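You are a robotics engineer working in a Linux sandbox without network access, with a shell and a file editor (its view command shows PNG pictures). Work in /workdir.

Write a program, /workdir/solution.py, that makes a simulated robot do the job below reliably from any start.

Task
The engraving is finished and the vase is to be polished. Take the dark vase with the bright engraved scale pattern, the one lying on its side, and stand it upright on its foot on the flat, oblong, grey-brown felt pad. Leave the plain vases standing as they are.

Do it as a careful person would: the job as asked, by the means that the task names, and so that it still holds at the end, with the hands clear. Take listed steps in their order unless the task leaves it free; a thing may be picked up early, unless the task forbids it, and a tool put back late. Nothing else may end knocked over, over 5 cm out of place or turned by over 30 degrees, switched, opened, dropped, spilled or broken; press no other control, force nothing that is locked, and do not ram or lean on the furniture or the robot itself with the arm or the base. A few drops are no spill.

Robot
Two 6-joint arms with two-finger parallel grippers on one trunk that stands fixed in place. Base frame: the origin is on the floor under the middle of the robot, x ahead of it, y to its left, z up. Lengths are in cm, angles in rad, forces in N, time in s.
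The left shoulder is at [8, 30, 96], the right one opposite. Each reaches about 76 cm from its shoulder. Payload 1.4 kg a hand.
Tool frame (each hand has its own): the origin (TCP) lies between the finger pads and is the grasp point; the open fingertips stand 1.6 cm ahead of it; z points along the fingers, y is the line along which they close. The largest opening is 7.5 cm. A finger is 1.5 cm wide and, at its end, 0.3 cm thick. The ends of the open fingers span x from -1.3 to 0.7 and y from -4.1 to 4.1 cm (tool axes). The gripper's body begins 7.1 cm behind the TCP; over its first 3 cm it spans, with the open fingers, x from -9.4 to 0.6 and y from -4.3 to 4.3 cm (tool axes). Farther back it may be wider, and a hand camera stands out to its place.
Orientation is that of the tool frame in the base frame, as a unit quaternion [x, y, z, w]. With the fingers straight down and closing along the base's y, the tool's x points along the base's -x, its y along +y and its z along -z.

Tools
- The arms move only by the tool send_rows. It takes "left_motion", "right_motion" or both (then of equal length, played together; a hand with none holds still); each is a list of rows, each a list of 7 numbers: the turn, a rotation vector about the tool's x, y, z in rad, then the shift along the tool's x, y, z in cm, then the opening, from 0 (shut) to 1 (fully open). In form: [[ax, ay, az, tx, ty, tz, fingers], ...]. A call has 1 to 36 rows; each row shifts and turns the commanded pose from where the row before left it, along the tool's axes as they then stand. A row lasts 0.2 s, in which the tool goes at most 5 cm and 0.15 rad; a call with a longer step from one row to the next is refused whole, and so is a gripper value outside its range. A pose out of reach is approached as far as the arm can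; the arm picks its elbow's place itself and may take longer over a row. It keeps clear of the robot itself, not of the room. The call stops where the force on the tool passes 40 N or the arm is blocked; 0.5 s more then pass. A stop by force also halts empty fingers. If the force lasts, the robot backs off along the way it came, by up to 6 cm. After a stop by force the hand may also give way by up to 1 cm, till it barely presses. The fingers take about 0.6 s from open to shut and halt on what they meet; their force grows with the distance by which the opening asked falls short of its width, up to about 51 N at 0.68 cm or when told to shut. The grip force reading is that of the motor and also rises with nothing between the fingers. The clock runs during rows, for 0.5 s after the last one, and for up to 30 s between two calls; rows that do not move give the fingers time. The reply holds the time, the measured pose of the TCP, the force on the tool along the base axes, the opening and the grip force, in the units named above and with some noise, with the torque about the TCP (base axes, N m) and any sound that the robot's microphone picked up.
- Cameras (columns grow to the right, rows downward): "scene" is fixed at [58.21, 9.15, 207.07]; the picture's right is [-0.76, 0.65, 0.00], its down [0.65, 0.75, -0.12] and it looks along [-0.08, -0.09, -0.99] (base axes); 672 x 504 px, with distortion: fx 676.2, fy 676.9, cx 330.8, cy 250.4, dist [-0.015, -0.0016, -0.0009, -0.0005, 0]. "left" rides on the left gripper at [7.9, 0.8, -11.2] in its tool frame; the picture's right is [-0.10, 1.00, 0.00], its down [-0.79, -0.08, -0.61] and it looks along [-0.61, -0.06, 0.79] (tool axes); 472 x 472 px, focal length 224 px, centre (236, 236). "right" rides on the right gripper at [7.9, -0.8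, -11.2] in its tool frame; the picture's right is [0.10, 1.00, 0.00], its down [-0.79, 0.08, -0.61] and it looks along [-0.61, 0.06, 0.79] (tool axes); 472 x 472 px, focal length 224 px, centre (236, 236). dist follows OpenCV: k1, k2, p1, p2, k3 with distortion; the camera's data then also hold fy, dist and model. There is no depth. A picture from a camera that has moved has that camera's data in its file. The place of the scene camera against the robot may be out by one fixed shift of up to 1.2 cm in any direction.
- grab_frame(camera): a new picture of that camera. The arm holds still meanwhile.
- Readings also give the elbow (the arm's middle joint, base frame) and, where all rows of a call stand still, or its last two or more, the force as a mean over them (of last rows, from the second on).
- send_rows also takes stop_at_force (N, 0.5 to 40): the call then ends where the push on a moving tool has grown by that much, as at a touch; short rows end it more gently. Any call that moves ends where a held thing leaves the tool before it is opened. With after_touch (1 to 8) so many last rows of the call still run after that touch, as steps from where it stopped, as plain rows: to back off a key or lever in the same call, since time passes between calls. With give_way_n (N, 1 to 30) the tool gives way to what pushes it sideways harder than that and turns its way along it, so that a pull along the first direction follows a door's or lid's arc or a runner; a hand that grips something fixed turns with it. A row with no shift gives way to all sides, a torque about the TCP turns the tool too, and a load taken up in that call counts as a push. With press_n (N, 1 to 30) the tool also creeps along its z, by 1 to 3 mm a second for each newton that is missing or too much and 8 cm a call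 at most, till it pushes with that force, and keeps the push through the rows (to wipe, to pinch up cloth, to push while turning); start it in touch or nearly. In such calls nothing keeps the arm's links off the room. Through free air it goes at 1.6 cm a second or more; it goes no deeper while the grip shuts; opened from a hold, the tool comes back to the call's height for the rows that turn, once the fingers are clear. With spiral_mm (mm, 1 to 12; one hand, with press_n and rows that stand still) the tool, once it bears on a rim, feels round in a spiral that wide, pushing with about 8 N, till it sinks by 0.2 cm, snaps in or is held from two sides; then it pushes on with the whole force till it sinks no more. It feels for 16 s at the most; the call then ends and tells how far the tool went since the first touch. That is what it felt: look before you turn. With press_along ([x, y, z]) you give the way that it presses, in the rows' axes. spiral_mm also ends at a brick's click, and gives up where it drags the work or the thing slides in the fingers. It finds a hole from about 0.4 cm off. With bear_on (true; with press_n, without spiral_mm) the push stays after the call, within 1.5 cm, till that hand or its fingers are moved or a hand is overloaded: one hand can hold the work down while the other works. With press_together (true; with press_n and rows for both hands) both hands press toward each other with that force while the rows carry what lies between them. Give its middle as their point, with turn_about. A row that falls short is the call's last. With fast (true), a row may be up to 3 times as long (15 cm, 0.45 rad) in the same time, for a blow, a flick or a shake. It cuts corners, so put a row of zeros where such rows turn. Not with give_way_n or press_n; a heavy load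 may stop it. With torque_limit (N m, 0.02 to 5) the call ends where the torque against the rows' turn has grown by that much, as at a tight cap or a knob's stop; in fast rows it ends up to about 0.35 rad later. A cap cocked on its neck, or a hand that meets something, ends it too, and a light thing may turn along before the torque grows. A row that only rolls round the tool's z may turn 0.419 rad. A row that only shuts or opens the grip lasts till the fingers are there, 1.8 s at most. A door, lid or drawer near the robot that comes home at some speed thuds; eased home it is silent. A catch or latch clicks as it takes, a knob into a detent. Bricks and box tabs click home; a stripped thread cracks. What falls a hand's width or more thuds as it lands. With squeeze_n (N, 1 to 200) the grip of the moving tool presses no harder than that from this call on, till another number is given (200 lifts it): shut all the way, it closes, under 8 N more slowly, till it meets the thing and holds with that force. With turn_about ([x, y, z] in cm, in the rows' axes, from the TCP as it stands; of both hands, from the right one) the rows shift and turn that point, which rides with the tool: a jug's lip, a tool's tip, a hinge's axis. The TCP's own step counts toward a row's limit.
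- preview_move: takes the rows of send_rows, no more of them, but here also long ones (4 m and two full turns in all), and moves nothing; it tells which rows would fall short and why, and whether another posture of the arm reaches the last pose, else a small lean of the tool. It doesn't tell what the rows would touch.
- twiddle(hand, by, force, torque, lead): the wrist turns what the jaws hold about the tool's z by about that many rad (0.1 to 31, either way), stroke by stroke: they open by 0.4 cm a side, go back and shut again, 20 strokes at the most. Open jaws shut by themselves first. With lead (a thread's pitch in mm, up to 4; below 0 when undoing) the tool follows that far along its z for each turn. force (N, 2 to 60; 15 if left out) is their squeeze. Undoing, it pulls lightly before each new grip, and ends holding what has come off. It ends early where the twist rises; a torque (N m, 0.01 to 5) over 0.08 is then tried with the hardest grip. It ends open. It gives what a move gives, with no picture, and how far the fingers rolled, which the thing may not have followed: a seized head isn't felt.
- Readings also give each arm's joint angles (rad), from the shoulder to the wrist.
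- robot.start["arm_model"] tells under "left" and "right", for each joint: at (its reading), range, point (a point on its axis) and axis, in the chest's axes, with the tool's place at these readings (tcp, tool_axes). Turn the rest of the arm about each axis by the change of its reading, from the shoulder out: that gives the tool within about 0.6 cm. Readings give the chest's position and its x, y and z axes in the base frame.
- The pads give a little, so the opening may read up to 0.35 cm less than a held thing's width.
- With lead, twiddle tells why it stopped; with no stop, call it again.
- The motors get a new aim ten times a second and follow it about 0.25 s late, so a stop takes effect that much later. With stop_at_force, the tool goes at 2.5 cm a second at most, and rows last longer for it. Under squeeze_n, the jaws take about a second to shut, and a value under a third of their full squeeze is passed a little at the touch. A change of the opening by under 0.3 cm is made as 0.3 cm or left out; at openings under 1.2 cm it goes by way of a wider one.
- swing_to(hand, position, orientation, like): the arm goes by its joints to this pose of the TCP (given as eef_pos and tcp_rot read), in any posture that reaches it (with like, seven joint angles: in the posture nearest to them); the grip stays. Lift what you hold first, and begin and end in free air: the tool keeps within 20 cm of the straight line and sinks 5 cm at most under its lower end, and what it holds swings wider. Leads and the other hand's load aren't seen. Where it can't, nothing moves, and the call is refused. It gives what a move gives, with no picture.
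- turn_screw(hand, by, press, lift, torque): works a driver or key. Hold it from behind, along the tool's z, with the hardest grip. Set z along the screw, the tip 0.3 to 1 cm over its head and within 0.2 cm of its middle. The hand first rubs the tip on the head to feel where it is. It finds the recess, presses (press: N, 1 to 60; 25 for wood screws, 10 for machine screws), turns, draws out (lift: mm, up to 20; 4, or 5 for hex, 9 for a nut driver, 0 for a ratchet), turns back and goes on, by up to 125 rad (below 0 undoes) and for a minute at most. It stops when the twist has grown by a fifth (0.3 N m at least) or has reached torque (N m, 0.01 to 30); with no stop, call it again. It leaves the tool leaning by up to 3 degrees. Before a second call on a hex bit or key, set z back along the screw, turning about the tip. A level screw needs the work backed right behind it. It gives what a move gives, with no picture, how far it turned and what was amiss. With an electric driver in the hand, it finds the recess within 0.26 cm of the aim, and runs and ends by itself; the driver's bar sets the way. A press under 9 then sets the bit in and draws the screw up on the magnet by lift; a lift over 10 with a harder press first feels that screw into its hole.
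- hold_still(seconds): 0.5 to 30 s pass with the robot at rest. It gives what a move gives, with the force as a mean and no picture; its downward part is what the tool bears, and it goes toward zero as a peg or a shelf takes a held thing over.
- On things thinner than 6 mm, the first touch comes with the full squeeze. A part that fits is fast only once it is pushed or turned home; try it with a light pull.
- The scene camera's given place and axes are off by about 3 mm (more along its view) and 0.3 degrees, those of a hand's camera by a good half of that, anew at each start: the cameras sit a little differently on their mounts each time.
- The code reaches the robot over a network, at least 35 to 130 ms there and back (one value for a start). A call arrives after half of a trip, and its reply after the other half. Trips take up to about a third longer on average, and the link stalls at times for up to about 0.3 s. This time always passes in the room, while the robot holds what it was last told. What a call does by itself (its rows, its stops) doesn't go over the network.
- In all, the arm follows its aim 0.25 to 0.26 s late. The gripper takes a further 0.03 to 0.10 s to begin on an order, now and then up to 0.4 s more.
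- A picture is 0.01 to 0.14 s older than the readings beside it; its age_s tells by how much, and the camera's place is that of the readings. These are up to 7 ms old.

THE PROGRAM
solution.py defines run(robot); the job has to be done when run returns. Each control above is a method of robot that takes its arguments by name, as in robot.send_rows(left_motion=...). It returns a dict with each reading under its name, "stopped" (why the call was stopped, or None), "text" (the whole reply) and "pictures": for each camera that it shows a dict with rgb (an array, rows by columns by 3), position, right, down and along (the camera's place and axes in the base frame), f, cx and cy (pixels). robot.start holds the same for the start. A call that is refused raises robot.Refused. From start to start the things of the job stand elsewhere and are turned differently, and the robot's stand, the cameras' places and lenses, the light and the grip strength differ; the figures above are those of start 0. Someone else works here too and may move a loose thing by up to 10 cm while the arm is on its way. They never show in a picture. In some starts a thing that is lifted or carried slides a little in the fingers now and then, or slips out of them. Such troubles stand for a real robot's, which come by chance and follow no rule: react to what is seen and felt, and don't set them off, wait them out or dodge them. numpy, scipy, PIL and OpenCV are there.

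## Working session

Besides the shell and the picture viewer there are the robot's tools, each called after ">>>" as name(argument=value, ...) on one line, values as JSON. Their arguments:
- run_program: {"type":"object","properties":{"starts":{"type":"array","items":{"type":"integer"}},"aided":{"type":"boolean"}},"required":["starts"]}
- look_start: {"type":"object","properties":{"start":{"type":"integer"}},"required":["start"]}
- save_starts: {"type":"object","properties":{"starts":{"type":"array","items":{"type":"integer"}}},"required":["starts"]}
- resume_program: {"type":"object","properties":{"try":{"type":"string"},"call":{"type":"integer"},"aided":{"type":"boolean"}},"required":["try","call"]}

Start 0 reads:
t: 0.0
left_eef_pos: [39.87, 29.93, 88.48]
left_tcp_rot: [0.005, 1.0, 0.003, 0.004]
left_wrist_force: [0.1, -0.3, 0.9]
left_wrist_torque: [-0.03, -0.03, 0.04]
left_gripper_width: 7.5
left_gripper_force: 0.0
left_joint angles: [0.005, 0.466, 0.0, 1.628, 1.038, 1.578, -0.005]
left_elbow: [19.9, 29.89, 119.59]
right_eef_pos: [39.7, -29.95, 88.44]
right_tcp_rot: [-0.004, 1.0, -0.002, 0.0]
right_wrist_force: [-0.7, -0.2, 0.3]
right_wrist_torque: [-0.01, 0.03, 0.01]
right_gripper_width: 7.5
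right_gripper_force: 0.1
right_joint angles: [0.005, 0.468, 0.0, 1.628, 1.045, 1.576, -0.003]
right_elbow: [19.89, -29.89, 119.6]
chest position: [-0.0, 0.01, 96.0]
chest axes: [[1.0, 0.0, 0.0], [0.0, 1.0, 0.0], [0.0, 0.0, 1.0]]
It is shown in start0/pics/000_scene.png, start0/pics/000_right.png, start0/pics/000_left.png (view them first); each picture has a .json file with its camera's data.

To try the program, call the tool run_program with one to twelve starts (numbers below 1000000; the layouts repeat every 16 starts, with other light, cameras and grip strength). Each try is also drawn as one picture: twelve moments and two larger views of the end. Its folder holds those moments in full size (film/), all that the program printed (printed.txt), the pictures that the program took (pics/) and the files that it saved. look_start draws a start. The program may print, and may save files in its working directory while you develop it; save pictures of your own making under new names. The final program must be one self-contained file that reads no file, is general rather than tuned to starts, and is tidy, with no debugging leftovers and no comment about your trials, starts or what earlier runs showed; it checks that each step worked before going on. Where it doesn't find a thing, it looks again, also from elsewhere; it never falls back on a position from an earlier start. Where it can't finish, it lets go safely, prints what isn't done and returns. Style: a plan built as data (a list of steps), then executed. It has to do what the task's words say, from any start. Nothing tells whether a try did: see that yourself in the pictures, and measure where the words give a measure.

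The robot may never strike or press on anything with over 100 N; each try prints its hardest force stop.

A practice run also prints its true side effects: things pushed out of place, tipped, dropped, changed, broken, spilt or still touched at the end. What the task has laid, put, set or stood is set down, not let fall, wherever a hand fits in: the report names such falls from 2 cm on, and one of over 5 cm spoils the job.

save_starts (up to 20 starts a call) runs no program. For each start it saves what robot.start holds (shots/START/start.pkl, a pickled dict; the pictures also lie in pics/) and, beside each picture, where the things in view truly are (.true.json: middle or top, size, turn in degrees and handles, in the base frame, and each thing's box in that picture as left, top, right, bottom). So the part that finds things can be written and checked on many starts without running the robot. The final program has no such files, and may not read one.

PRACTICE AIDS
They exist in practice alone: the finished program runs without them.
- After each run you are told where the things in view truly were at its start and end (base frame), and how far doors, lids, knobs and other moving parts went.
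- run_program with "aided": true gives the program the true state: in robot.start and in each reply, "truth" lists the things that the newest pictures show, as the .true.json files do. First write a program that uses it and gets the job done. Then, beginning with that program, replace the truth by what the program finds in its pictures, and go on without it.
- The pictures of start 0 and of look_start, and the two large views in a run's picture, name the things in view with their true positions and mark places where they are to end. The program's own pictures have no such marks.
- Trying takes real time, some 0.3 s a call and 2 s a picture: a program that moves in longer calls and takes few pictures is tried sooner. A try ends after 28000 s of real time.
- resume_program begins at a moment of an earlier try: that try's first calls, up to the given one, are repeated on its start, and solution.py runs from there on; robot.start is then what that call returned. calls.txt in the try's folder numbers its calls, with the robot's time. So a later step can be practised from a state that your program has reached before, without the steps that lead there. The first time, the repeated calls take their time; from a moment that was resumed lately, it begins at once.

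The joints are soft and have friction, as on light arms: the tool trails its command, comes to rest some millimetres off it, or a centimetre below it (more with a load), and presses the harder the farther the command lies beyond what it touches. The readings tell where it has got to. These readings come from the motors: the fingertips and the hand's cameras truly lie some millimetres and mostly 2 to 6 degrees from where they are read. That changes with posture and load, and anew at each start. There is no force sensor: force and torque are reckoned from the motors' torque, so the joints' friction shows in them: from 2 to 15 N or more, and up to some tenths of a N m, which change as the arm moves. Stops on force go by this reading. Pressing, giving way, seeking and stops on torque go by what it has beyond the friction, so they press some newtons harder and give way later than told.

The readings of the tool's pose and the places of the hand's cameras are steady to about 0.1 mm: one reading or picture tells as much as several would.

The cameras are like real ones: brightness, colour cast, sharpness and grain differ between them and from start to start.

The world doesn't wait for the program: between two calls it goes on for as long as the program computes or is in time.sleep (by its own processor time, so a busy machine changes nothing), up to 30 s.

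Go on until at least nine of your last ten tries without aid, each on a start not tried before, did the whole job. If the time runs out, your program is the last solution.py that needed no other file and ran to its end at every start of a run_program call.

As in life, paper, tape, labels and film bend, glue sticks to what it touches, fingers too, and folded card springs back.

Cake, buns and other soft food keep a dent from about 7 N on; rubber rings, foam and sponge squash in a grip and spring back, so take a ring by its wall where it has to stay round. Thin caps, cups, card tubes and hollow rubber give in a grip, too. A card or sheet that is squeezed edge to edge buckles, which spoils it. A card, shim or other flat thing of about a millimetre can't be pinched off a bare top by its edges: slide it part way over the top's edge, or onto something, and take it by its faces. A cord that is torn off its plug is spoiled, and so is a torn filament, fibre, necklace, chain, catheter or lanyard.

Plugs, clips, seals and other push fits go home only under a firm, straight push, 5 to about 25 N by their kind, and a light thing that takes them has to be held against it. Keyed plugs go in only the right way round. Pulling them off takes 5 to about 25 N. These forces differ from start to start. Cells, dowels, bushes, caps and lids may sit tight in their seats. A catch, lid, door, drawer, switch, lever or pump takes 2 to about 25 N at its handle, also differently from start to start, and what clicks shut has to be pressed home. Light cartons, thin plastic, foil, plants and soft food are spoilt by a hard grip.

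```bash
cd /workdir; ls -laR . | head -50; cat start0/pics/*.json; nproc; free -g; python3 -c "import cv2, scipy, numpy; print(cv2.__version__, scipy.__version__, numpy.__version__)"; pip list 2>/dev/null
```

```text
.:
total 16
drwxr-xr-x  4 agent agent 4096 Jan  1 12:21 .
drwxr-xr-x 22 root  root  4096 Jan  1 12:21 ..
drwxr-xr-x  2 agent agent 4096 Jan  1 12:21 pics
drwxr-xr-x  3 agent agent 4096 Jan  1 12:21 start0

./pics:
total 8
drwxr-xr-x 2 agent agent 4096 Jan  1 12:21 .
drwxr-xr-x 4 agent agent 4096 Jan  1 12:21 ..

./start0:
total 12
drwxr-xr-x 3 agent agent 4096 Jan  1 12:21 .
drwxr-xr-x 4 agent agent 4096 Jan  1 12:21 ..
drwxr-xr-x 2 agent agent 4096 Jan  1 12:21 pics

./start0/pics:
total 948
drwxr-xr-x 2 agent agent   4096 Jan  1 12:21 .
drwxr-xr-x 3 agent agent   4096 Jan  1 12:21 ..
-rw-r--r-- 1 agent agent    195 Jan  1  1970 000_left.json
-rw-r--r-- 1 agent agent 300020 Jan  1  1970 000_left.png
-rw-r--r-- 1 agent agent    196 Jan  1  1970 000_right.json
-rw-r--r-- 1 agent agent 252709 Jan  1  1970 000_right.png
-rw-r--r-- 1 agent agent    275 Jan  1  1970 000_scene.json
-rw-r--r-- 1 agent agent 393058 Jan  1  1970 000_scene.png
{"position": [31.86, 30.69, 99.6], "right": [0.1084, 0.9941, 0.0067], "down": [0.7804, -0.0893, 0.6188], "along": [0.6158, -0.0618, -0.7855], "f": 223.6, "cx": 236.0, "cy": 236.0, "age_s": 0.031}{"position": [31.84, -30.7, 99.75], "right": [-0.1055, 0.9944, -0.0067], "down": [0.7858, 0.0875, 0.6121], "along": [0.6093, 0.0593, -0.7906], "f": 223.6, "cx": 236.0, "cy": 236.0, "age_s": 0.043}{"position": [58.21, 9.15, 207.07], "right": [-0.7593, 0.6508, 0.0], "down": [0.6462, 0.7539, -0.1188], "along": [-0.0773, -0.0902, -0.9929], "f": 676.2, "cx": 330.8, "cy": 250.4, "fy": 676.9, "dist": [-0.015, -0.0016, -0.0009, -0.0005, 0], "model":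 "radial", "age_s": 0.045}2
               total        used        free      shared  buff/cache   available
Mem:               3           0           3           0           0           3
Swap:              0           0           0
4.12.0 1.16.1 2.3.5
```

View /workdir/start0/pics/000_scene.png

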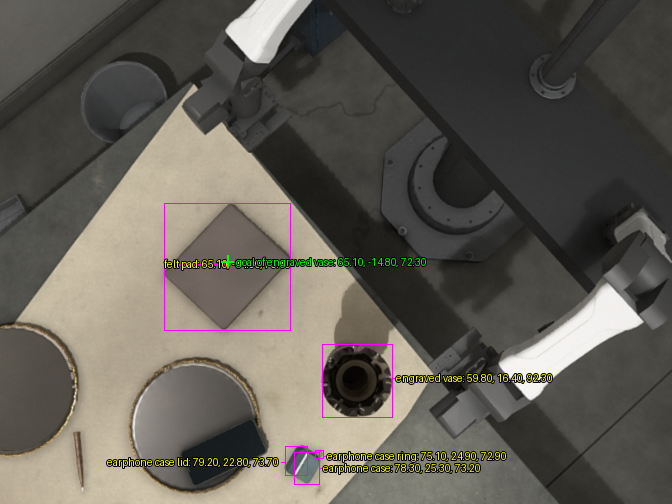

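View /workdir/start0/pics/000_right.png

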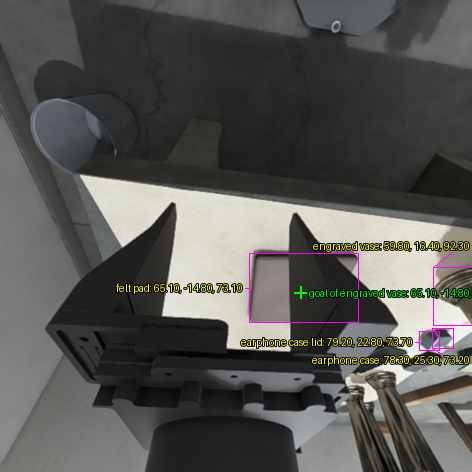

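View /workdir/start0/pics/000_left.png

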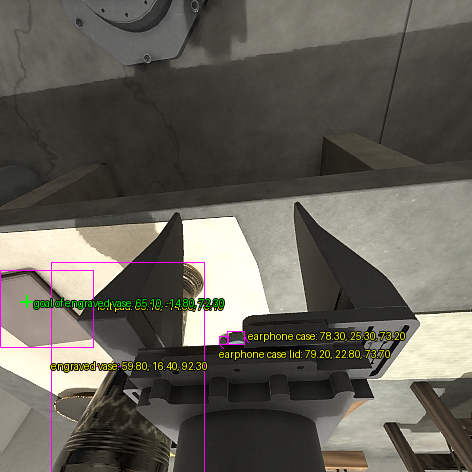

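>>> save_starts(starts=[0,1,2,3,4,5,6,7,8,9,10,11,12,13,14,15])

```text
shots/0: start.pkl, pics/000_scene.true.json, pics/000_right.true.json, pics/000_left.true.json
shots/1: start.pkl, pics/000_scene.true.json, pics/000_right.true.json, pics/000_left.true.json
shots/2: start.pkl, pics/000_scene.true.json, pics/000_right.true.json, pics/000_left.true.json
shots/3: start.pkl, pics/000_scene.true.json, pics/000_right.true.json, pics/000_left.true.json
shots/4: start.pkl, pics/000_scene.true.json, pics/000_right.true.json, pics/000_left.true.json
shots/5: start.pkl, pics/000_scene.true.json, pics/000_right.true.json, pics/000_left.true.json
shots/6: start.pkl, pics/000_scene.true.json, pics/000_right.true.json, pics/000_left.true.json
shots/7: start.pkl, pics/000_scene.true.json, pics/000_right.true.json, pics/000_left.true.json
shots/8: start.pkl, pics/000_scene.true.json, pics/000_right.true.json, pics/000_left.true.json
shots/9: start.pkl, pics/000_scene.true.json, pics/000_right.true.json, pics/000_left.true.json
shots/10: start.pkl, pics/000_scene.true.json, pics/000_right.true.json, pics/000_left.true.json
shots/11: start.pkl, pics/000_scene.true.json, pics/000_right.true.json, pics/000_left.true.json
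shots/12: start.pkl, pics/000_scene.true.json, pics/000_right.true.json, pics/000_left.true.json
shots/13: start.pkl, pics/000_scene.true.json, pics/000_right.true.json, pics/000_left.true.json
shots/14: start.pkl, pics/000_scene.true.json, pics/000_right.true.json, pics/000_left.true.json
shots/15: start.pkl, pics/000_scene.true.json, pics/000_right.true.json, pics/000_left.true.json
```

>>> look_start(start=1)

```text
t: 0.0
left_eef_pos: [39.71, 29.97, 88.5]
left_tcp_rot: [0.004, 1.0, 0.003, 0.001]
left_wrist_force: [-0.3, -0.3, 0.7]
left_wrist_torque: [0.0, 0.01, 0.06]
left_gripper_width: 7.51
left_gripper_force: 0.1
left_joint angles: [0.005, 0.466, 0.0, 1.628, 1.045, 1.578, -0.003]
left_elbow: [19.9, 29.88, 119.59]
right_eef_pos: [39.74, -29.71, 88.42]
right_tcp_rot: [-0.005, 1.0, 0.004, 0.002]
right_wrist_force: [0.0, 0.3, -0.7]
right_wrist_torque: [-0.01, 0.0, -0.03]
right_gripper_width: 7.51
right_gripper_force: 0.1
right_joint angles: [0.005, 0.466, 0.0, 1.63, 1.042, 1.562, -0.005]
right_elbow: [19.88, -29.9, 119.59]
chest position: [0.0, -0.0, 95.99]
chest axes: [[1.0, 0.0, 0.0], [0.0, 1.0, 0.0], [0.0, 0.0, 1.0]]
pictures: runs/002_start1/pics/000_scene.png, runs/002_start1/pics/000_right.png, runs/002_start1/pics/000_left.png
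```

```bash
cd /workdir; ls -R shots/0 runs; for i in 0 1 2; do echo $i; cat shots/$i/pics/000_scene.true.json; echo; done; python3 -c "
import pickle
s=pickle.load(open('shots/0/start.pkl','rb'))
for k,v in s.items():
    if k=='pictures':
        for c,p in v.items(): print(c,{a:(b if a!='rgb' else b.shape) for a,b in p.items()})
    else: print(k,v)
"
python3 -c "
from PIL import Image, ImageDraw
for g in range(4):
    W=Image.new('RGB',(1344,1008))
    for j in range(4):
        i=g*4+j
        im=Image.open(f'shots/{i}/pics/000_scene.png').convert('RGB')
        ImageDraw.Draw(im).text((5,5),str(i),fill=(255,255,0))
        W.paste(im.resize((672,504)),((j%2)*672,(j//2)*504))
    W.save(f'pics/m{g}.png')
"
```

```text
runs:
002_start1

runs/002_start1:
pics

runs/002_start1/pics:
000_left.json
000_left.png
000_right.json
000_right.png
000_scene.json
000_scene.png

shots/0:
pics
start.pkl

shots/0/pics:
000_left.json
000_left.png
000_left.true.json
000_right.json
000_right.png
000_right.true.json
000_scene.json
000_scene.png
000_scene.true.json
0
{"time_s": 0.0, "things": [{"name": "engraved vase", "centre": [59.8, 16.4, 92.3], "size": [9.8, 9.6, 40.4], "yaw": -58.0, "tilt": 0, "foot_top_z": [72.1, 112.5], "box": [322, 344, 392, 417]}, {"name": "felt pad", "centre": [65.1, -14.8, 73.1], "corners": [[75.5, -21.9, 73.1], [73.7, -5.6, 73.1], [54.6, -7.8, 73.1], [56.4, -24.1, 73.1]], "top_z": 74.0, "box": [164, 203, 290, 330]}, {"name": "earphone case ring", "centre": [75.1, 24.9, 72.9], "moves": "turns", "axis": [-0.31, 0.95, 0.0], "pivot": [75.6, 25.1, 72.9], "now": -0.0, "shut_open": [0.0, 75.0], "box": [315, 450, 323, 458]}, {"name": "earphone case", "centre": [78.3, 25.3, 73.2], "size": [5.2, 3.5, 2.2], "yaw": -162.0, "tilt": 0, "foot_top_z": [72.1, 74.3], "box":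 [294, 452, 319, 484]}, {"name": "earphone case lid", "centre": [79.2, 22.8, 73.7], "handles": [[79.3, 22.1, 73.9]], "moves": "turns", "axis": [-0.95, -0.31, 0.0], "pivot": [78.8, 23.6, 73.8], "now": 28.0, "shut_open": [0.0, 100.0], "box": [285, 446, 307, 475]}]}
1
{"time_s": 0.0, "things": [{"name": "engraved vase", "centre": [68.8, 21.3, 92.3], "size": [9.8, 9.6, 40.4], "yaw": -85.0, "tilt": 0, "foot_top_z": [72.1, 112.6], "box": [221, 340, 301, 410]}, {"name": "felt pad", "centre": [65.1, -19.8, 73.1], "corners": [[75.5, -26.9, 73.1], [73.7, -10.6, 73.1], [54.6, -12.8, 73.1], [56.4, -29.1, 73.1]], "top_z": 74.0, "box": [237, 121, 342, 213]}, {"name": "earphone case", "centre": [78.3, 20.4, 73.2], "size": [5.2, 3.5, 2.2], "yaw": -162.0, "tilt": 0, "foot_top_z": [72.1, 74.3], "box": [214, 358, 226, 377]}, {"name": "earphone case lid", "centre": [79.2, 17.8, 73.7], "handles": [[79.3, 17.1, 73.9]], "moves": "turns", "axis": [-0.95, -0.31, 0.0], "pivot": [78.8, 18.6, 73.8], "now": 28.0, "shut_open": [0.0, 100.0], "box": [211, 344, 237, 362]}]}
2
{"time_s": 0.0, "things": [{"name": "engraved vase", "centre": [53.6, 7.7, 92.3], "size": [9.8, 9.6, 40.4], "yaw": -86.0, "tilt": 0, "foot_top_z": [72.1, 112.5], "box": [225, 288, 304, 367]}, {"name": "felt pad", "centre": [60.1, -19.8, 73.1], "corners": [[70.5, -26.9, 73.1], [68.7, -10.6, 73.1], [49.6, -12.8, 73.1], [51.4, -29.1, 73.1]], "top_z": 74.0, "box": [233, 161, 339, 253]}, {"name": "earphone case", "centre": [73.3, 20.3, 73.2], "size": [5.2, 3.5, 2.2], "yaw": -162.0, "tilt": 0, "foot_top_z": [72.1, 74.3], "box": [151, 369, 180, 387]}, {"name": "earphone case lid", "centre": [74.2, 17.8, 73.7], "handles": [[74.3, 17.1, 73.9]], "moves": "turns", "axis": [-0.95, -0.31, 0.0], "pivot": [73.8, 18.6, 73.8], "now": 28.0, "shut_open":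 [0.0, 100.0], "box": [151, 358, 180, 370]}, {"name": "bit of red wax", "centre": [79.4, 27.7, 72.4], "size": [1.1, 1.4, 0.4], "yaw": -90.0, "tilt": 0, "foot_top_z": [72.2, 72.6], "box": [122, 403, 129, 410]}, {"name": "earphone case", "centre": [80.9, 36.8, 73.1], "size": [5.2, 3.5, 2.2], "yaw": -140.0, "tilt": 0, "foot_top_z": [72.0, 74.2], "box": [85, 436, 118, 464]}]}
stopped None
text t: 0.0
left_eef_pos: [39.87, 29.93, 88.48]
left_tcp_rot: [0.005, 1.0, 0.003, 0.004]
left_wrist_force: [0.1, -0.3, 0.9]
left_wrist_torque: [-0.03, -0.03, 0.04]
left_gripper_width: 7.5
left_gripper_force: 0.0
left_joint angles: [0.005, 0.466, 0.0, 1.628, 1.038, 1.578, -0.005]
left_elbow: [19.9, 29.89, 119.59]
right_eef_pos: [39.7, -29.95, 88.44]
right_tcp_rot: [-0.004, 1.0, -0.002, 0.0]
right_wrist_force: [-0.7, -0.2, 0.3]
right_wrist_torque: [-0.01, 0.03, 0.01]
right_gripper_width: 7.5
right_gripper_force: 0.1
right_joint angles: [0.005, 0.468, 0.0, 1.628, 1.045, 1.576, -0.003]
right_elbow: [19.89, -29.89, 119.6]
chest position: [-0.0, 0.01, 96.0]
chest axes: [[1.0, 0.0, 0.0], [0.0, 1.0, 0.0], [0.0, 0.0, 1.0]]
t 0.0
left_eef_pos [39.87, 29.93, 88.48]
left_tcp_rot [0.005, 1.0, 0.003, 0.004]
left_wrist_force [0.1, -0.3, 0.9]
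left_wrist_torque [-0.03, -0.03, 0.04]
left_gripper_width 7.5
left_gripper_force 0.0
left_joint angles [0.005, 0.466, 0.0, 1.628, 1.038, 1.578, -0.005]
left_elbow [19.9, 29.89, 119.59]
right_eef_pos [39.7, -29.95, 88.44]
right_tcp_rot [-0.004, 1.0, -0.002, 0.0]
right_wrist_force [-0.7, -0.2, 0.3]
right_wrist_torque [-0.01, 0.03, 0.01]
right_gripper_width 7.5
right_gripper_force 0.1
right_joint angles [0.005, 0.468, 0.0, 1.628, 1.045, 1.576, -0.003]
right_elbow [19.89, -29.89, 119.6]
chest position [-0.0, 0.01, 96.0]
chest axes [[1.0, 0.0, 0.0], [0.0, 1.0, 0.0], [0.0, 0.0, 1.0]]
scene {'position': array([ 58.21,   9.15, 207.07]), 'right': array([-0.7593,  0.6508,  0.    ]), 'down': array([ 0.6462,  0.7539, -0.1188]), 'along': array([-0.0773, -0.0902, -0.9929]), 'f': 676.2, 'cx': 330.8, 'cy': 250.4, 'fy': 676.9, 'dist': array([-0.015 , -0.0016, -0.0009, -0.0005,  0.    ]), 'model': 'radial', 'age_s': 0.045, 'rgb': (504, 672, 3)}
right {'position': array([ 31.84, -30.7 ,  99.75]), 'right': array([-0.1055,  0.9944, -0.0067]), 'down': array([0.7858, 0.0875, 0.6121]), 'along': array([ 0.6093,  0.0593, -0.7906]), 'f': 223.6, 'cx': 236.0, 'cy': 236.0, 'age_s': 0.043, 'rgb': (472, 472, 3)}
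left {'position': array([31.86, 30.69, 99.6 ]), 'right': array([0.1084, 0.9941, 0.0067]), 'down': array([ 0.7804, -0.0893,  0.6188]), 'along': array([ 0.6158, -0.0618, -0.7855]), 'f': 223.6, 'cx': 236.0, 'cy': 236.0, 'age_s': 0.031, 'rgb': (472, 472, 3)}
arm_model {'left': {'at': [0.00593, 0.466, 0.0, 1.62857, 1.03882, 1.57778, -0.00489], 'range': [[-2.58309, 3.01942], [-1.53589, 2.05949], [0.0, 0.0], [0.03491, 3.05433], [-1.53589, 1.53589], [0.03491, 3.10669], [-2.05949, 2.05949]], 'point': [[6.0, 30.0, -4.09], [8.0, 29.99, 0.0], [8.0, 29.99, 0.0], [19.86, 29.92, 23.58], [44.08, 29.77, 16.53], [48.09, 29.75, 9.16], [44.17, 29.8, 5.6]], 'axis': [[0.0, 0.0, -1.0], [0.0059, 1.0, 0.0], [0.0, 0.0, 0.0], [0.0059, 1.0, 0.0], [0.0059, 1.0, 0.0], [1.0, -0.0059, 0.0082], [-0.0082, -0.007, 0.9999]], 'slides': [False, False, False, False, False, False, False], 'tcp': [39.88, 29.94, -7.54], 'tool_axes': [[-0.9999, 0.0108, -0.0081], [0.0107, 0.9999, 0.0071], [0.0082, 0.007, -0.9999]]}, 'right': {'at': [0.00471, 0.46775, 0.0, 1.62822, 1.04598, 1.57603, -0.00401], 'range': [[-2.58309, 3.01942], [-1.53589, 2.05949], [0.0, 0.0], [0.03491, 3.05433], [-1.53589, 1.53589], [0.03491, 3.10669], [-2.05949, 2.05949]], 'point': [[6.0, -30.0, -4.09], [8.0, -29.99, 0.0], [8.0, -29.99, 0.0], [19.9, -29.93, 23.56], [44.11, -29.82, 16.47], [48.06, -29.8, 9.07], [44.11, -29.84, 5.54]], 'axis': [[0.0, 0.0, 1.0], [-0.0047, 1.0, 0.0], [0.0, 0.0, 0.0], [-0.0047, 1.0, 0.0], [-0.0047, 1.0, 0.0], [-1.0, -0.0047, 0.0004], [-0.0004, -0.0052, -1.0]], 'slides': [False, False, False, False, False, False, False], 'tcp': [39.7, -29.95, -7.56], 'tool_axes': [[-1.0, -0.0088, 0.0004], [-0.0088, 0.9999, -0.0052], [-0.0004, -0.0052, -1.0]]}}
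```

View /workdir/pics/m0.png

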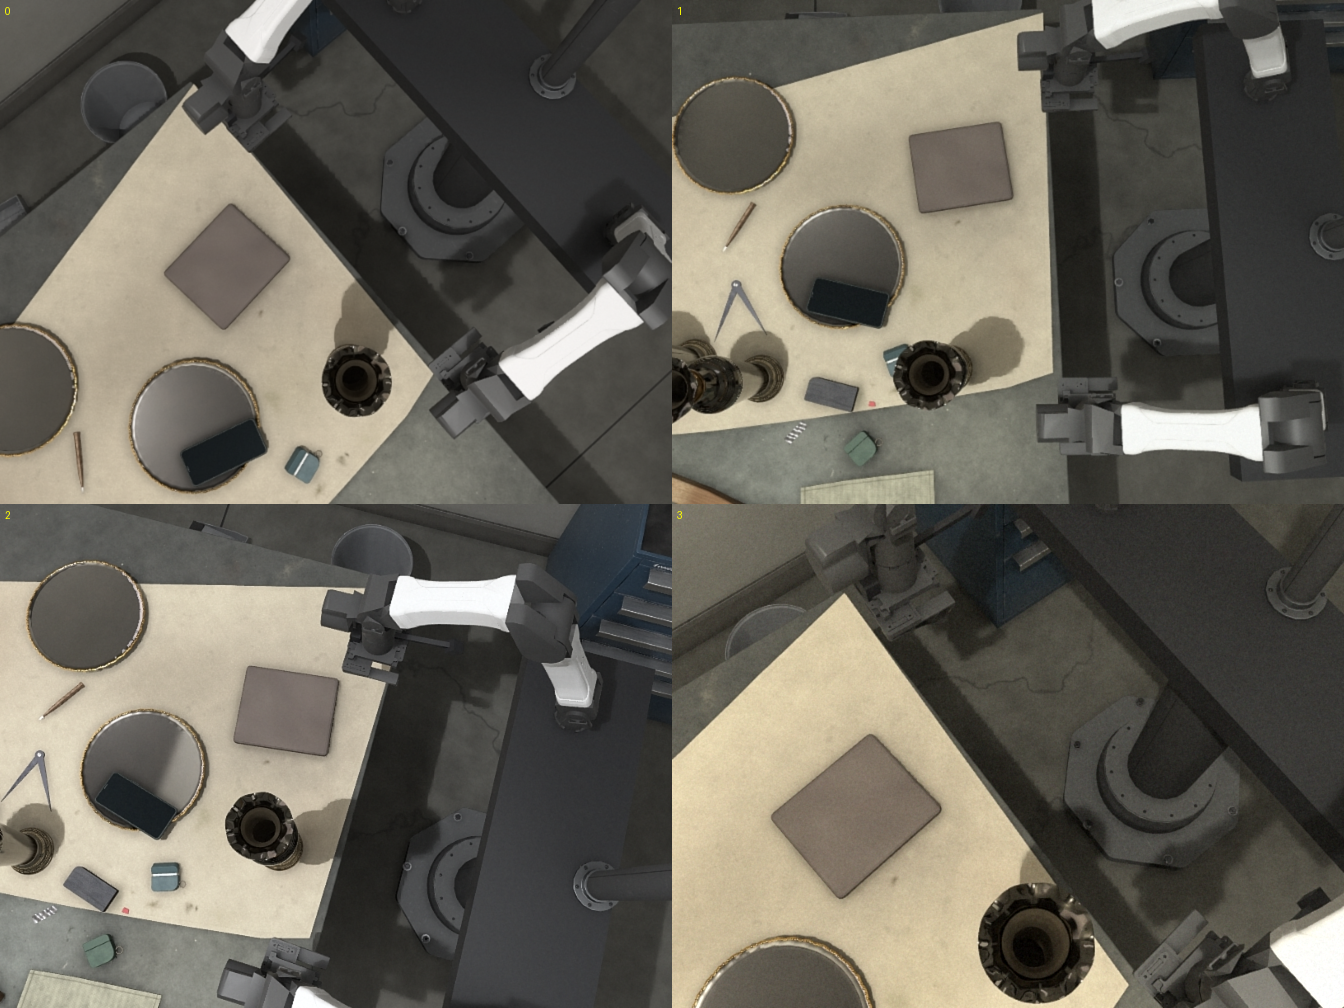

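View /workdir/pics/m1.png

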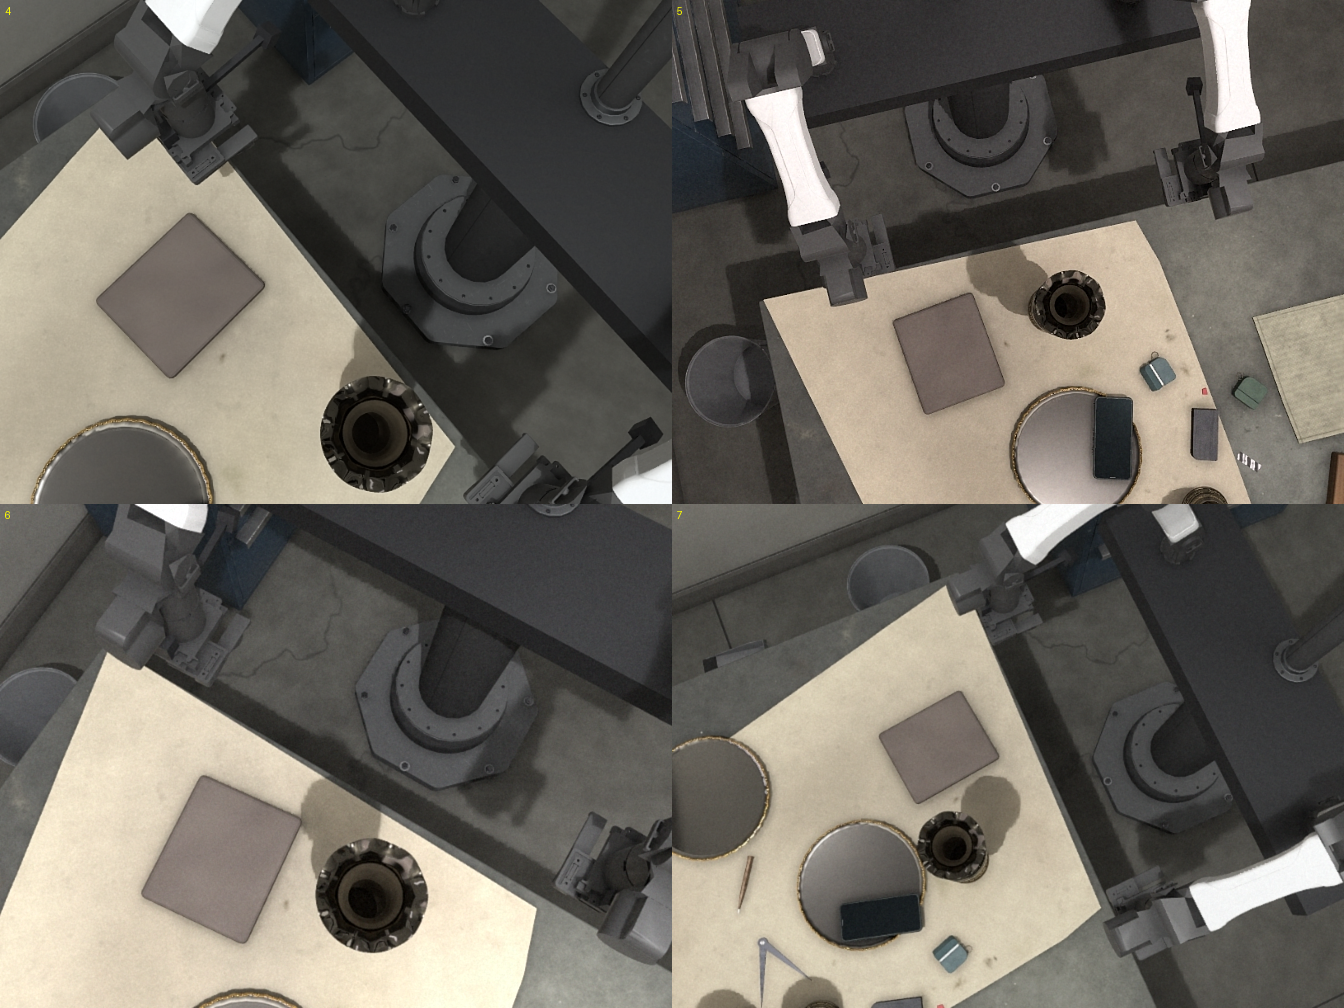

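View /workdir/pics/m2.png

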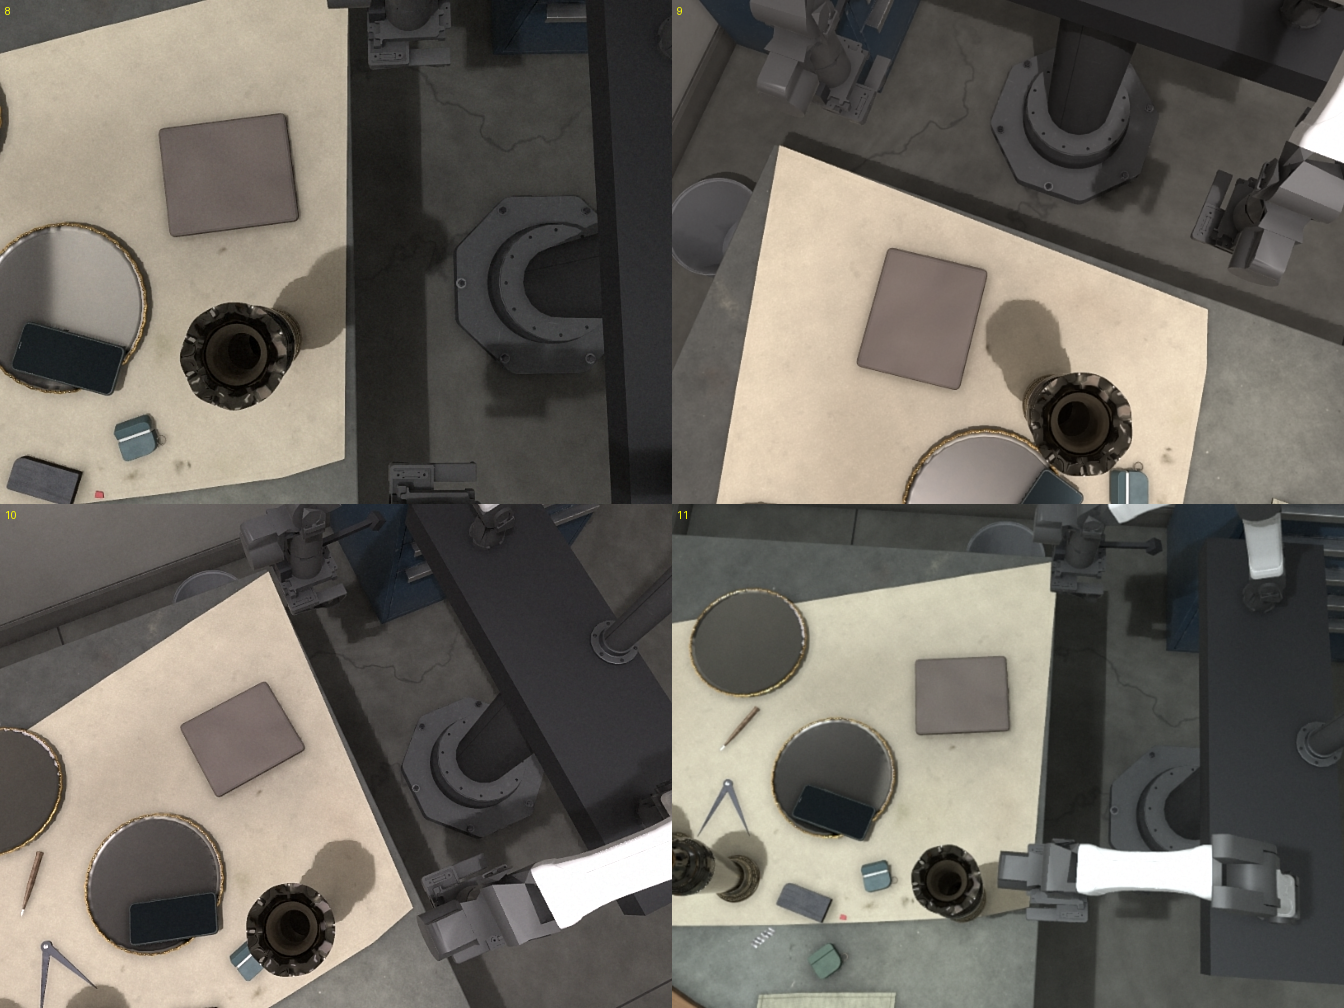

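View /workdir/pics/m3.png

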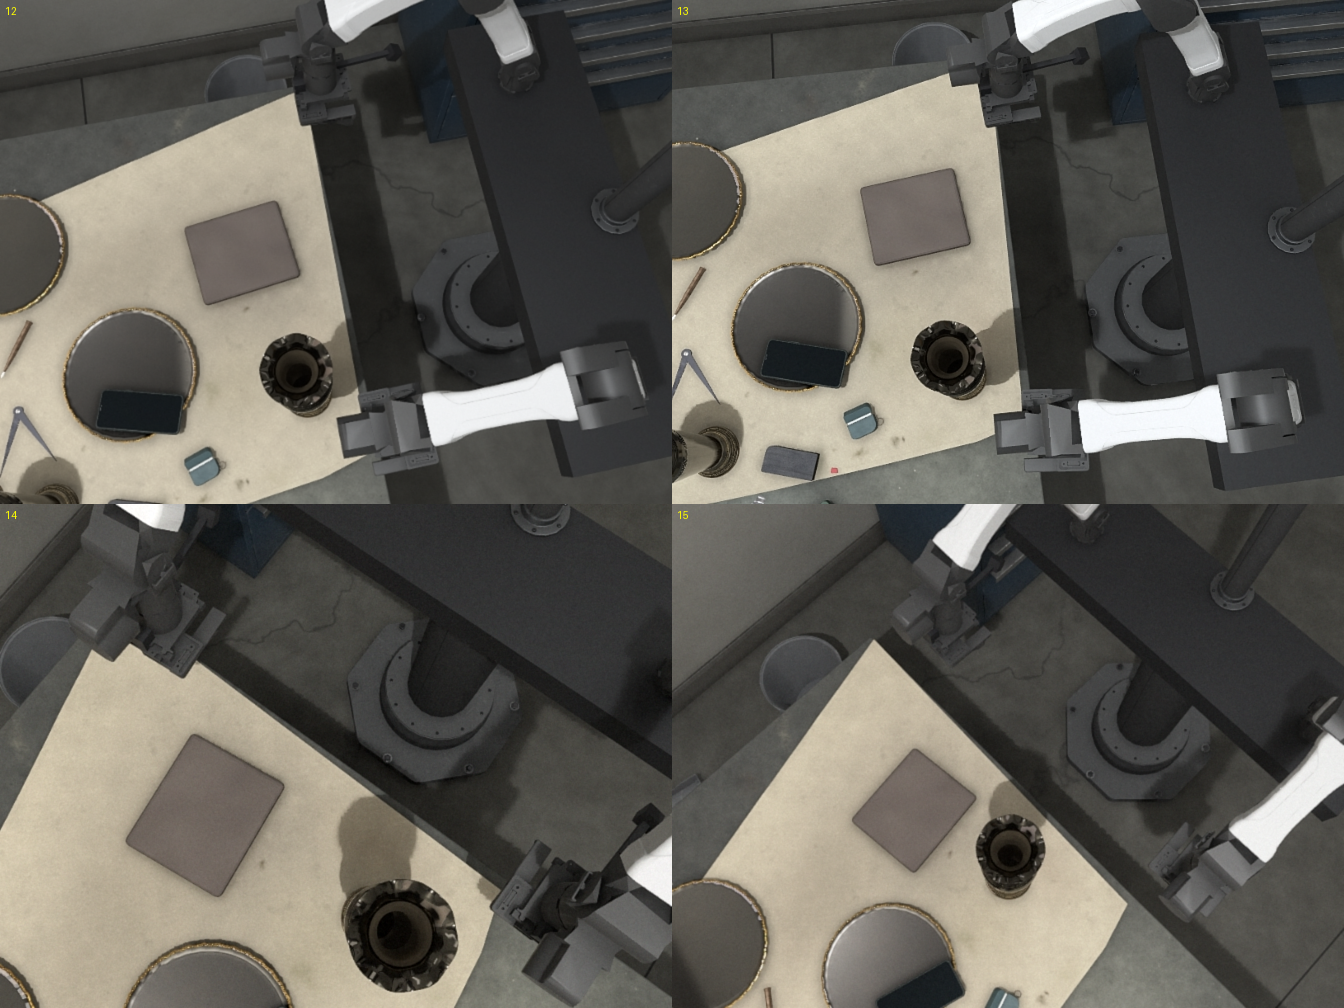

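```bash
cd /workdir; python3 -c "
import json,pickle
for i in range(16):
    T={}
    for c in ['scene','left','right']:
        for t in json.load(open(f'shots/{i}/pics/000_{c}.true.json'))['things']:
            T.setdefault((t['name'],tuple(t['centre'])),t)
    s=pickle.load(open(f'shots/{i}/start.pkl','rb'))
    p=s['pictures']['scene']
    print(i,'cam',p['position'],p['along'],p['f'],p['rgb'].shape, s['left_eef_pos'], s['right_eef_pos'])
    for t in T.values():
        if 'lid' in t['name'] or 'ring' in t['name']: continue
        print('   ',{k:v for k,v in t.items() if k not in('box',)})
"
```

```text
0 cam [ 58.21   9.15 207.07] [-0.0773 -0.0902 -0.9929] 676.2 (504, 672, 3) [39.87, 29.93, 88.48] [39.7, -29.95, 88.44]
    {'name': 'engraved vase', 'centre': [59.8, 16.4, 92.3], 'size': [9.8, 9.6, 40.4], 'yaw': -58.0, 'tilt': 0, 'foot_top_z': [72.1, 112.5]}
    {'name': 'felt pad', 'centre': [65.1, -14.8, 73.1], 'corners': [[75.5, -21.9, 73.1], [73.7, -5.6, 73.1], [54.6, -7.8, 73.1], [56.4, -24.1, 73.1]], 'top_z': 74.0}
    {'name': 'earphone case', 'centre': [78.3, 25.3, 73.2], 'size': [5.2, 3.5, 2.2], 'yaw': -162.0, 'tilt': 0, 'foot_top_z': [72.1, 74.3]}
1 cam [ 58.2   17.72 208.82] [-0.006  -0.1479 -0.989 ] 676.2 (504, 672, 3) [39.71, 29.97, 88.5] [39.74, -29.71, 88.42]
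    {'name': 'engraved vase', 'centre': [68.8, 21.3, 92.3], 'size': [9.8, 9.6, 40.4], 'yaw': -85.0, 'tilt': 0, 'foot_top_z': [72.1, 112.6]}
    {'name': 'felt pad', 'centre': [65.1, -19.8, 73.1], 'corners': [[75.5, -26.9, 73.1], [73.7, -10.6, 73.1], [54.6, -12.8, 73.1], [56.4, -29.1, 73.1]], 'top_z': 74.0}
    {'name': 'earphone case', 'centre': [78.3, 20.4, 73.2], 'size': [5.2, 3.5, 2.2], 'yaw': -162.0, 'tilt': 0, 'foot_top_z': [72.1, 74.3]}
2 cam [ 40.94  15.1  208.  ] [ 0.0553 -0.2039 -0.9774] 676.2 (504, 672, 3) [39.76, 29.98, 88.55] [39.94, -30.3, 88.49]
    {'name': 'engraved vase', 'centre': [53.6, 7.7, 92.3], 'size': [9.8, 9.6, 40.4], 'yaw': -86.0, 'tilt': 0, 'foot_top_z': [72.1, 112.5]}
    {'name': 'felt pad', 'centre': [60.1, -19.8, 73.1], 'corners': [[70.5, -26.9, 73.1], [68.7, -10.6, 73.1], [49.6, -12.8, 73.1], [51.4, -29.1, 73.1]], 'top_z': 74.0}
    {'name': 'earphone case', 'centre': [73.3, 20.3, 73.2], 'size': [5.2, 3.5, 2.2], 'yaw': -162.0, 'tilt': 0, 'foot_top_z': [72.1, 74.3]}
    {'name': 'bit of red wax', 'centre': [79.4, 27.7, 72.4], 'size': [1.1, 1.4, 0.4], 'yaw': -90.0, 'tilt': 0, 'foot_top_z': [72.2, 72.6]}
    {'name': 'earphone case', 'centre': [80.9, 36.8, 73.1], 'size': [5.2, 3.5, 2.2], 'yaw': -140.0, 'tilt': 0, 'foot_top_z': [72.0, 74.2]}
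3 cam [ 62.64  17.79 169.09] [-0.1971 -0.2665 -0.9435] 665.0 (504, 672, 3) [39.91, 30.04, 88.45] [39.59, -30.3, 88.45]
    {'name': 'engraved vase', 'centre': [57.8, 16.7, 92.3], 'size': [9.8, 9.6, 40.4], 'yaw': 79.0, 'tilt': 0, 'foot_top_z': [72.1, 112.5]}
    {'name': 'felt pad', 'centre': [65.1, -14.8, 73.1], 'corners': [[75.5, -21.9, 73.1], [73.7, -5.6, 73.1], [54.6, -7.8, 73.1], [56.4, -24.1, 73.1]], 'top_z': 74.0}
    {'name': 'earphone case', 'centre': [78.3, 25.3, 73.2], 'size': [5.2, 3.5, 2.2], 'yaw': -162.0, 'tilt': 0, 'foot_top_z': [72.1, 74.3]}
4 cam [ 55.65   9.67 172.99] [-0.1642 -0.1972 -0.9665] 676.2 (504, 672, 3) [39.32, 30.1, 88.83] [39.97, -30.0, 88.46]
    {'name': 'engraved vase', 'centre': [52.5, 12.6, 92.3], 'size': [9.8, 9.6, 40.4], 'yaw': 59.0, 'tilt': 0, 'foot_top_z': [72.1, 112.5]}
    {'name': 'felt pad', 'centre': [60.1, -19.8, 73.1], 'corners': [[70.5, -26.9, 73.1], [68.7, -10.6, 73.1], [49.6, -12.8, 73.1], [51.4, -29.1, 73.1]], 'top_z': 74.0}
    {'name': 'earphone case', 'centre': [73.3, 20.3, 73.2], 'size': [5.2, 3.5, 2.2], 'yaw': -162.0, 'tilt': 0, 'foot_top_z': [72.1, 74.3]}
5 cam [ 61.28  -7.41 207.7 ] [-0.1     0.0238 -0.9947] 676.2 (504, 672, 3) [39.81, 30.08, 88.53] [39.76, -29.82, 88.48]
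    {'name': 'engraved vase', 'centre': [61.5, 2.1, 92.3], 'size': [9.8, 9.6, 40.4], 'yaw': -68.0, 'tilt': 0, 'foot_top_z': [72.1, 112.5]}
    {'name': 'felt pad', 'centre': [65.1, -19.8, 73.1], 'corners': [[75.5, -26.9, 73.1], [73.7, -10.6, 73.1], [54.6, -12.8, 73.1], [56.4, -29.1, 73.1]], 'top_z': 74.0}
    {'name': 'earphone case', 'centre': [78.3, 20.3, 73.2], 'size': [5.2, 3.5, 2.2], 'yaw': -162.0, 'tilt': 0, 'foot_top_z': [72.1, 74.3]}
6 cam [ 66.12   3.8  171.69] [-0.2175 -0.1303 -0.9673] 676.2 (504, 672, 3) [39.71, 29.78, 88.51] [39.71, -29.98, 88.47]
    {'name': 'engraved vase', 'centre': [61.4, 5.6, 92.3], 'size': [9.8, 9.6, 40.4], 'yaw': -105.0, 'tilt': 0, 'foot_top_z': [72.1, 112.5]}
    {'name': 'felt pad', 'centre': [65.1, -14.8, 73.1], 'corners': [[75.5, -21.9, 73.1], [73.7, -5.6, 73.1], [54.6, -7.8, 73.1], [56.4, -24.1, 73.1]], 'top_z': 74.0}
    {'name': 'earphone case', 'centre': [78.3, 25.3, 73.2], 'size': [5.2, 3.5, 2.2], 'yaw': -162.0, 'tilt': 0, 'foot_top_z': [72.1, 74.3]}
7 cam [ 65.12  17.52 209.23] [-0.0835 -0.1899 -0.9783] 676.2 (504, 672, 3) [39.65, 30.21, 88.5] [39.72, -29.74, 88.46]
    {'name': 'engraved vase', 'centre': [69.0, 8.7, 92.3], 'size': [9.8, 9.6, 40.4], 'yaw': 126.0, 'tilt': 0, 'foot_top_z': [72.1, 112.5]}
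    {'name': 'felt pad', 'centre': [65.1, -14.8, 73.1], 'corners': [[75.5, -21.9, 73.1], [73.7, -5.6, 73.1], [54.6, -7.8, 73.1], [56.4, -24.1, 73.1]], 'top_z': 74.0}
    {'name': 'earphone case', 'centre': [78.3, 25.3, 73.2], 'size': [5.2, 3.5, 2.2], 'yaw': -162.0, 'tilt': 0, 'foot_top_z': [72.1, 74.3]}
8 cam [ 55.23   6.57 174.22] [-0.0015 -0.0942 -0.9955] 676.2 (504, 672, 3) [39.85, 29.97, 89.66] [39.7, -30.26, 88.37]
    {'name': 'engraved vase', 'centre': [63.8, 10.3, 92.3], 'size': [9.8, 9.6, 40.4], 'yaw': 47.0, 'tilt': 0, 'foot_top_z': [72.1, 112.5]}
    {'name': 'felt pad', 'centre': [70.1, -14.8, 73.1], 'corners': [[80.5, -21.9, 73.1], [78.7, -5.6, 73.1], [59.6, -7.8, 73.1], [61.4, -24.1, 73.1]], 'top_z': 74.0}
9 cam [ 74.48   5.9  175.51] [-0.1807 -0.0656 -0.9814] 637.5 (504, 672, 3) [39.95, 29.92, 88.5] [39.84, -30.02, 88.49]
    {'name': 'engraved vase', 'centre': [75.9, 14.3, 92.3], 'size': [9.8, 9.6, 40.4], 'yaw': -91.0, 'tilt': 0, 'foot_top_z': [72.1, 112.5]}
    {'name': 'felt pad', 'centre': [70.1, -9.8, 73.1], 'corners': [[80.5, -16.9, 73.1], [78.7, -0.6, 73.1], [59.6, -2.8, 73.1], [61.4, -19.1, 73.1]], 'top_z': 74.0}
10 cam [ 61.35  21.21 171.78] [-0.108  -0.2466 -0.9631] 521.6 (504, 672, 3) [39.5, 29.92, 88.7] [39.65, -30.33, 88.47]
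    {'name': 'engraved vase', 'centre': [66.7, 21.9, 92.3], 'size': [9.8, 9.6, 40.4], 'yaw': -87.0, 'tilt': 0, 'foot_top_z': [72.1, 112.5]}
    {'name': 'felt pad', 'centre': [65.1, -14.8, 73.1], 'corners': [[75.5, -21.9, 73.1], [73.7, -5.6, 73.1], [54.6, -7.8, 73.1], [56.4, -24.1, 73.1]], 'top_z': 74.0}
    {'name': 'earphone case', 'centre': [78.3, 25.4, 73.2], 'size': [5.2, 3.5, 2.2], 'yaw': -162.0, 'tilt': 0, 'foot_top_z': [72.1, 74.3]}
11 cam [ 52.65  39.18 208.1 ] [ 0.0176 -0.2574 -0.9661] 676.2 (504, 672, 3) [39.87, 30.07, 88.57] [39.45, -30.04, 88.46]
    {'name': 'engraved vase', 'centre': [61.3, 32.2, 92.3], 'size': [9.8, 9.6, 40.4], 'yaw': 37.0, 'tilt': 1, 'foot_top_z': [72.1, 112.6]}
    {'name': 'felt pad', 'centre': [65.1, -9.8, 73.1], 'corners': [[75.5, -16.9, 73.1], [73.7, -0.6, 73.1], [54.6, -2.8, 73.1], [56.4, -19.1, 73.1]], 'top_z': 74.0}
    {'name': 'earphone case', 'centre': [78.3, 30.3, 73.2], 'size': [5.2, 3.5, 2.2], 'yaw': -162.0, 'tilt': 0, 'foot_top_z': [72.1, 74.3]}
12 cam [ 53.93  30.37 202.81] [-0.0526 -0.2688 -0.9618] 676.2 (504, 672, 3) [39.67, 29.94, 88.52] [39.78, -30.11, 88.44]
    {'name': 'engraved vase', 'centre': [57.2, 19.9, 92.3], 'size': [9.8, 9.6, 40.4], 'yaw': 79.0, 'tilt': 0, 'foot_top_z': [72.1, 112.5]}
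    {'name': 'felt pad', 'centre': [65.1, -9.8, 73.1], 'corners': [[75.5, -16.9, 73.1], [73.7, -0.6, 73.1], [54.6, -2.8, 73.1], [56.4, -19.1, 73.1]], 'top_z': 74.0}
    {'name': 'earphone case', 'centre': [78.3, 30.3, 73.2], 'size': [5.2, 3.5, 2.2], 'yaw': -162.0, 'tilt': 0, 'foot_top_z': [72.1, 74.3]}
13 cam [ 52.36  27.2  204.26] [-0.0281 -0.2431 -0.9696] 676.2 (504, 672, 3) [39.74, 30.31, 88.62] [39.84, -30.21, 88.47]
    {'name': 'engraved vase', 'centre': [58.7, 18.1, 92.3], 'size': [9.8, 9.6, 40.4], 'yaw': 93.0, 'tilt': 0, 'foot_top_z': [72.1, 112.5]}
    {'name': 'felt pad', 'centre': [65.1, -14.8, 73.1], 'corners': [[75.5, -21.9, 73.1], [73.7, -5.6, 73.1], [54.6, -7.8, 73.1], [56.4, -24.1, 73.1]], 'top_z': 74.0}
    {'name': 'earphone case', 'centre': [78.3, 25.3, 73.2], 'size': [5.2, 3.5, 2.2], 'yaw': -162.0, 'tilt': 0, 'foot_top_z': [72.1, 74.3]}
14 cam [ 58.58   7.19 171.13] [-0.1709 -0.1239 -0.9775] 649.8 (504, 672, 3) [39.79, 29.88, 88.55] [39.55, -30.16, 88.47]
    {'name': 'engraved vase', 'centre': [57.7, 14.8, 92.3], 'size': [9.8, 9.6, 40.4], 'yaw': -113.0, 'tilt': 0, 'foot_top_z': [72.1, 112.5]}
    {'name': 'felt pad', 'centre': [60.1, -14.8, 73.1], 'corners': [[70.5, -21.9, 73.1], [68.7, -5.6, 73.1], [49.6, -7.8, 73.1], [51.4, -24.1, 73.1]], 'top_z': 74.0}
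    {'name': 'earphone case', 'centre': [73.3, 25.3, 73.2], 'size': [5.2, 3.5, 2.2], 'yaw': -162.0, 'tilt': 0, 'foot_top_z': [72.1, 74.3]}
15 cam [ 75.04  16.29 206.66] [-0.1857 -0.1908 -0.9639] 676.2 (504, 672, 3) [39.85, 30.03, 88.49] [39.67, -30.01, 88.42]
    {'name': 'engraved vase', 'centre': [65.7, 7.9, 92.3], 'size': [9.8, 9.6, 40.4], 'yaw': 87.0, 'tilt': 0, 'foot_top_z': [72.1, 112.5]}
    {'name': 'felt pad', 'centre': [70.1, -14.8, 73.1], 'corners': [[80.5, -21.9, 73.1], [78.7, -5.6, 73.1], [59.6, -7.8, 73.1], [61.4, -24.1, 73.1]], 'top_z': 74.0}
```

```bash
cd /workdir; python3 -c "
from PIL import Image, ImageDraw
W=Image.new('RGB',(472*3,472*2))
for j,(i,c) in enumerate([(11,'left'),(12,'left'),(1,'left'),(5,'right'),(9,'right'),(9,'left')]):
    im=Image.open(f'shots/{i}/pics/000_{c}.png').convert('RGB').rotate(180)
    ImageDraw.Draw(im).text((5,5),f'{i} {c}',fill=(255,255,0))
    W.paste(im,((j%3)*472,(j//3)*472))
W.save('pics/h0.png')
"
```

```text
(no output)
```

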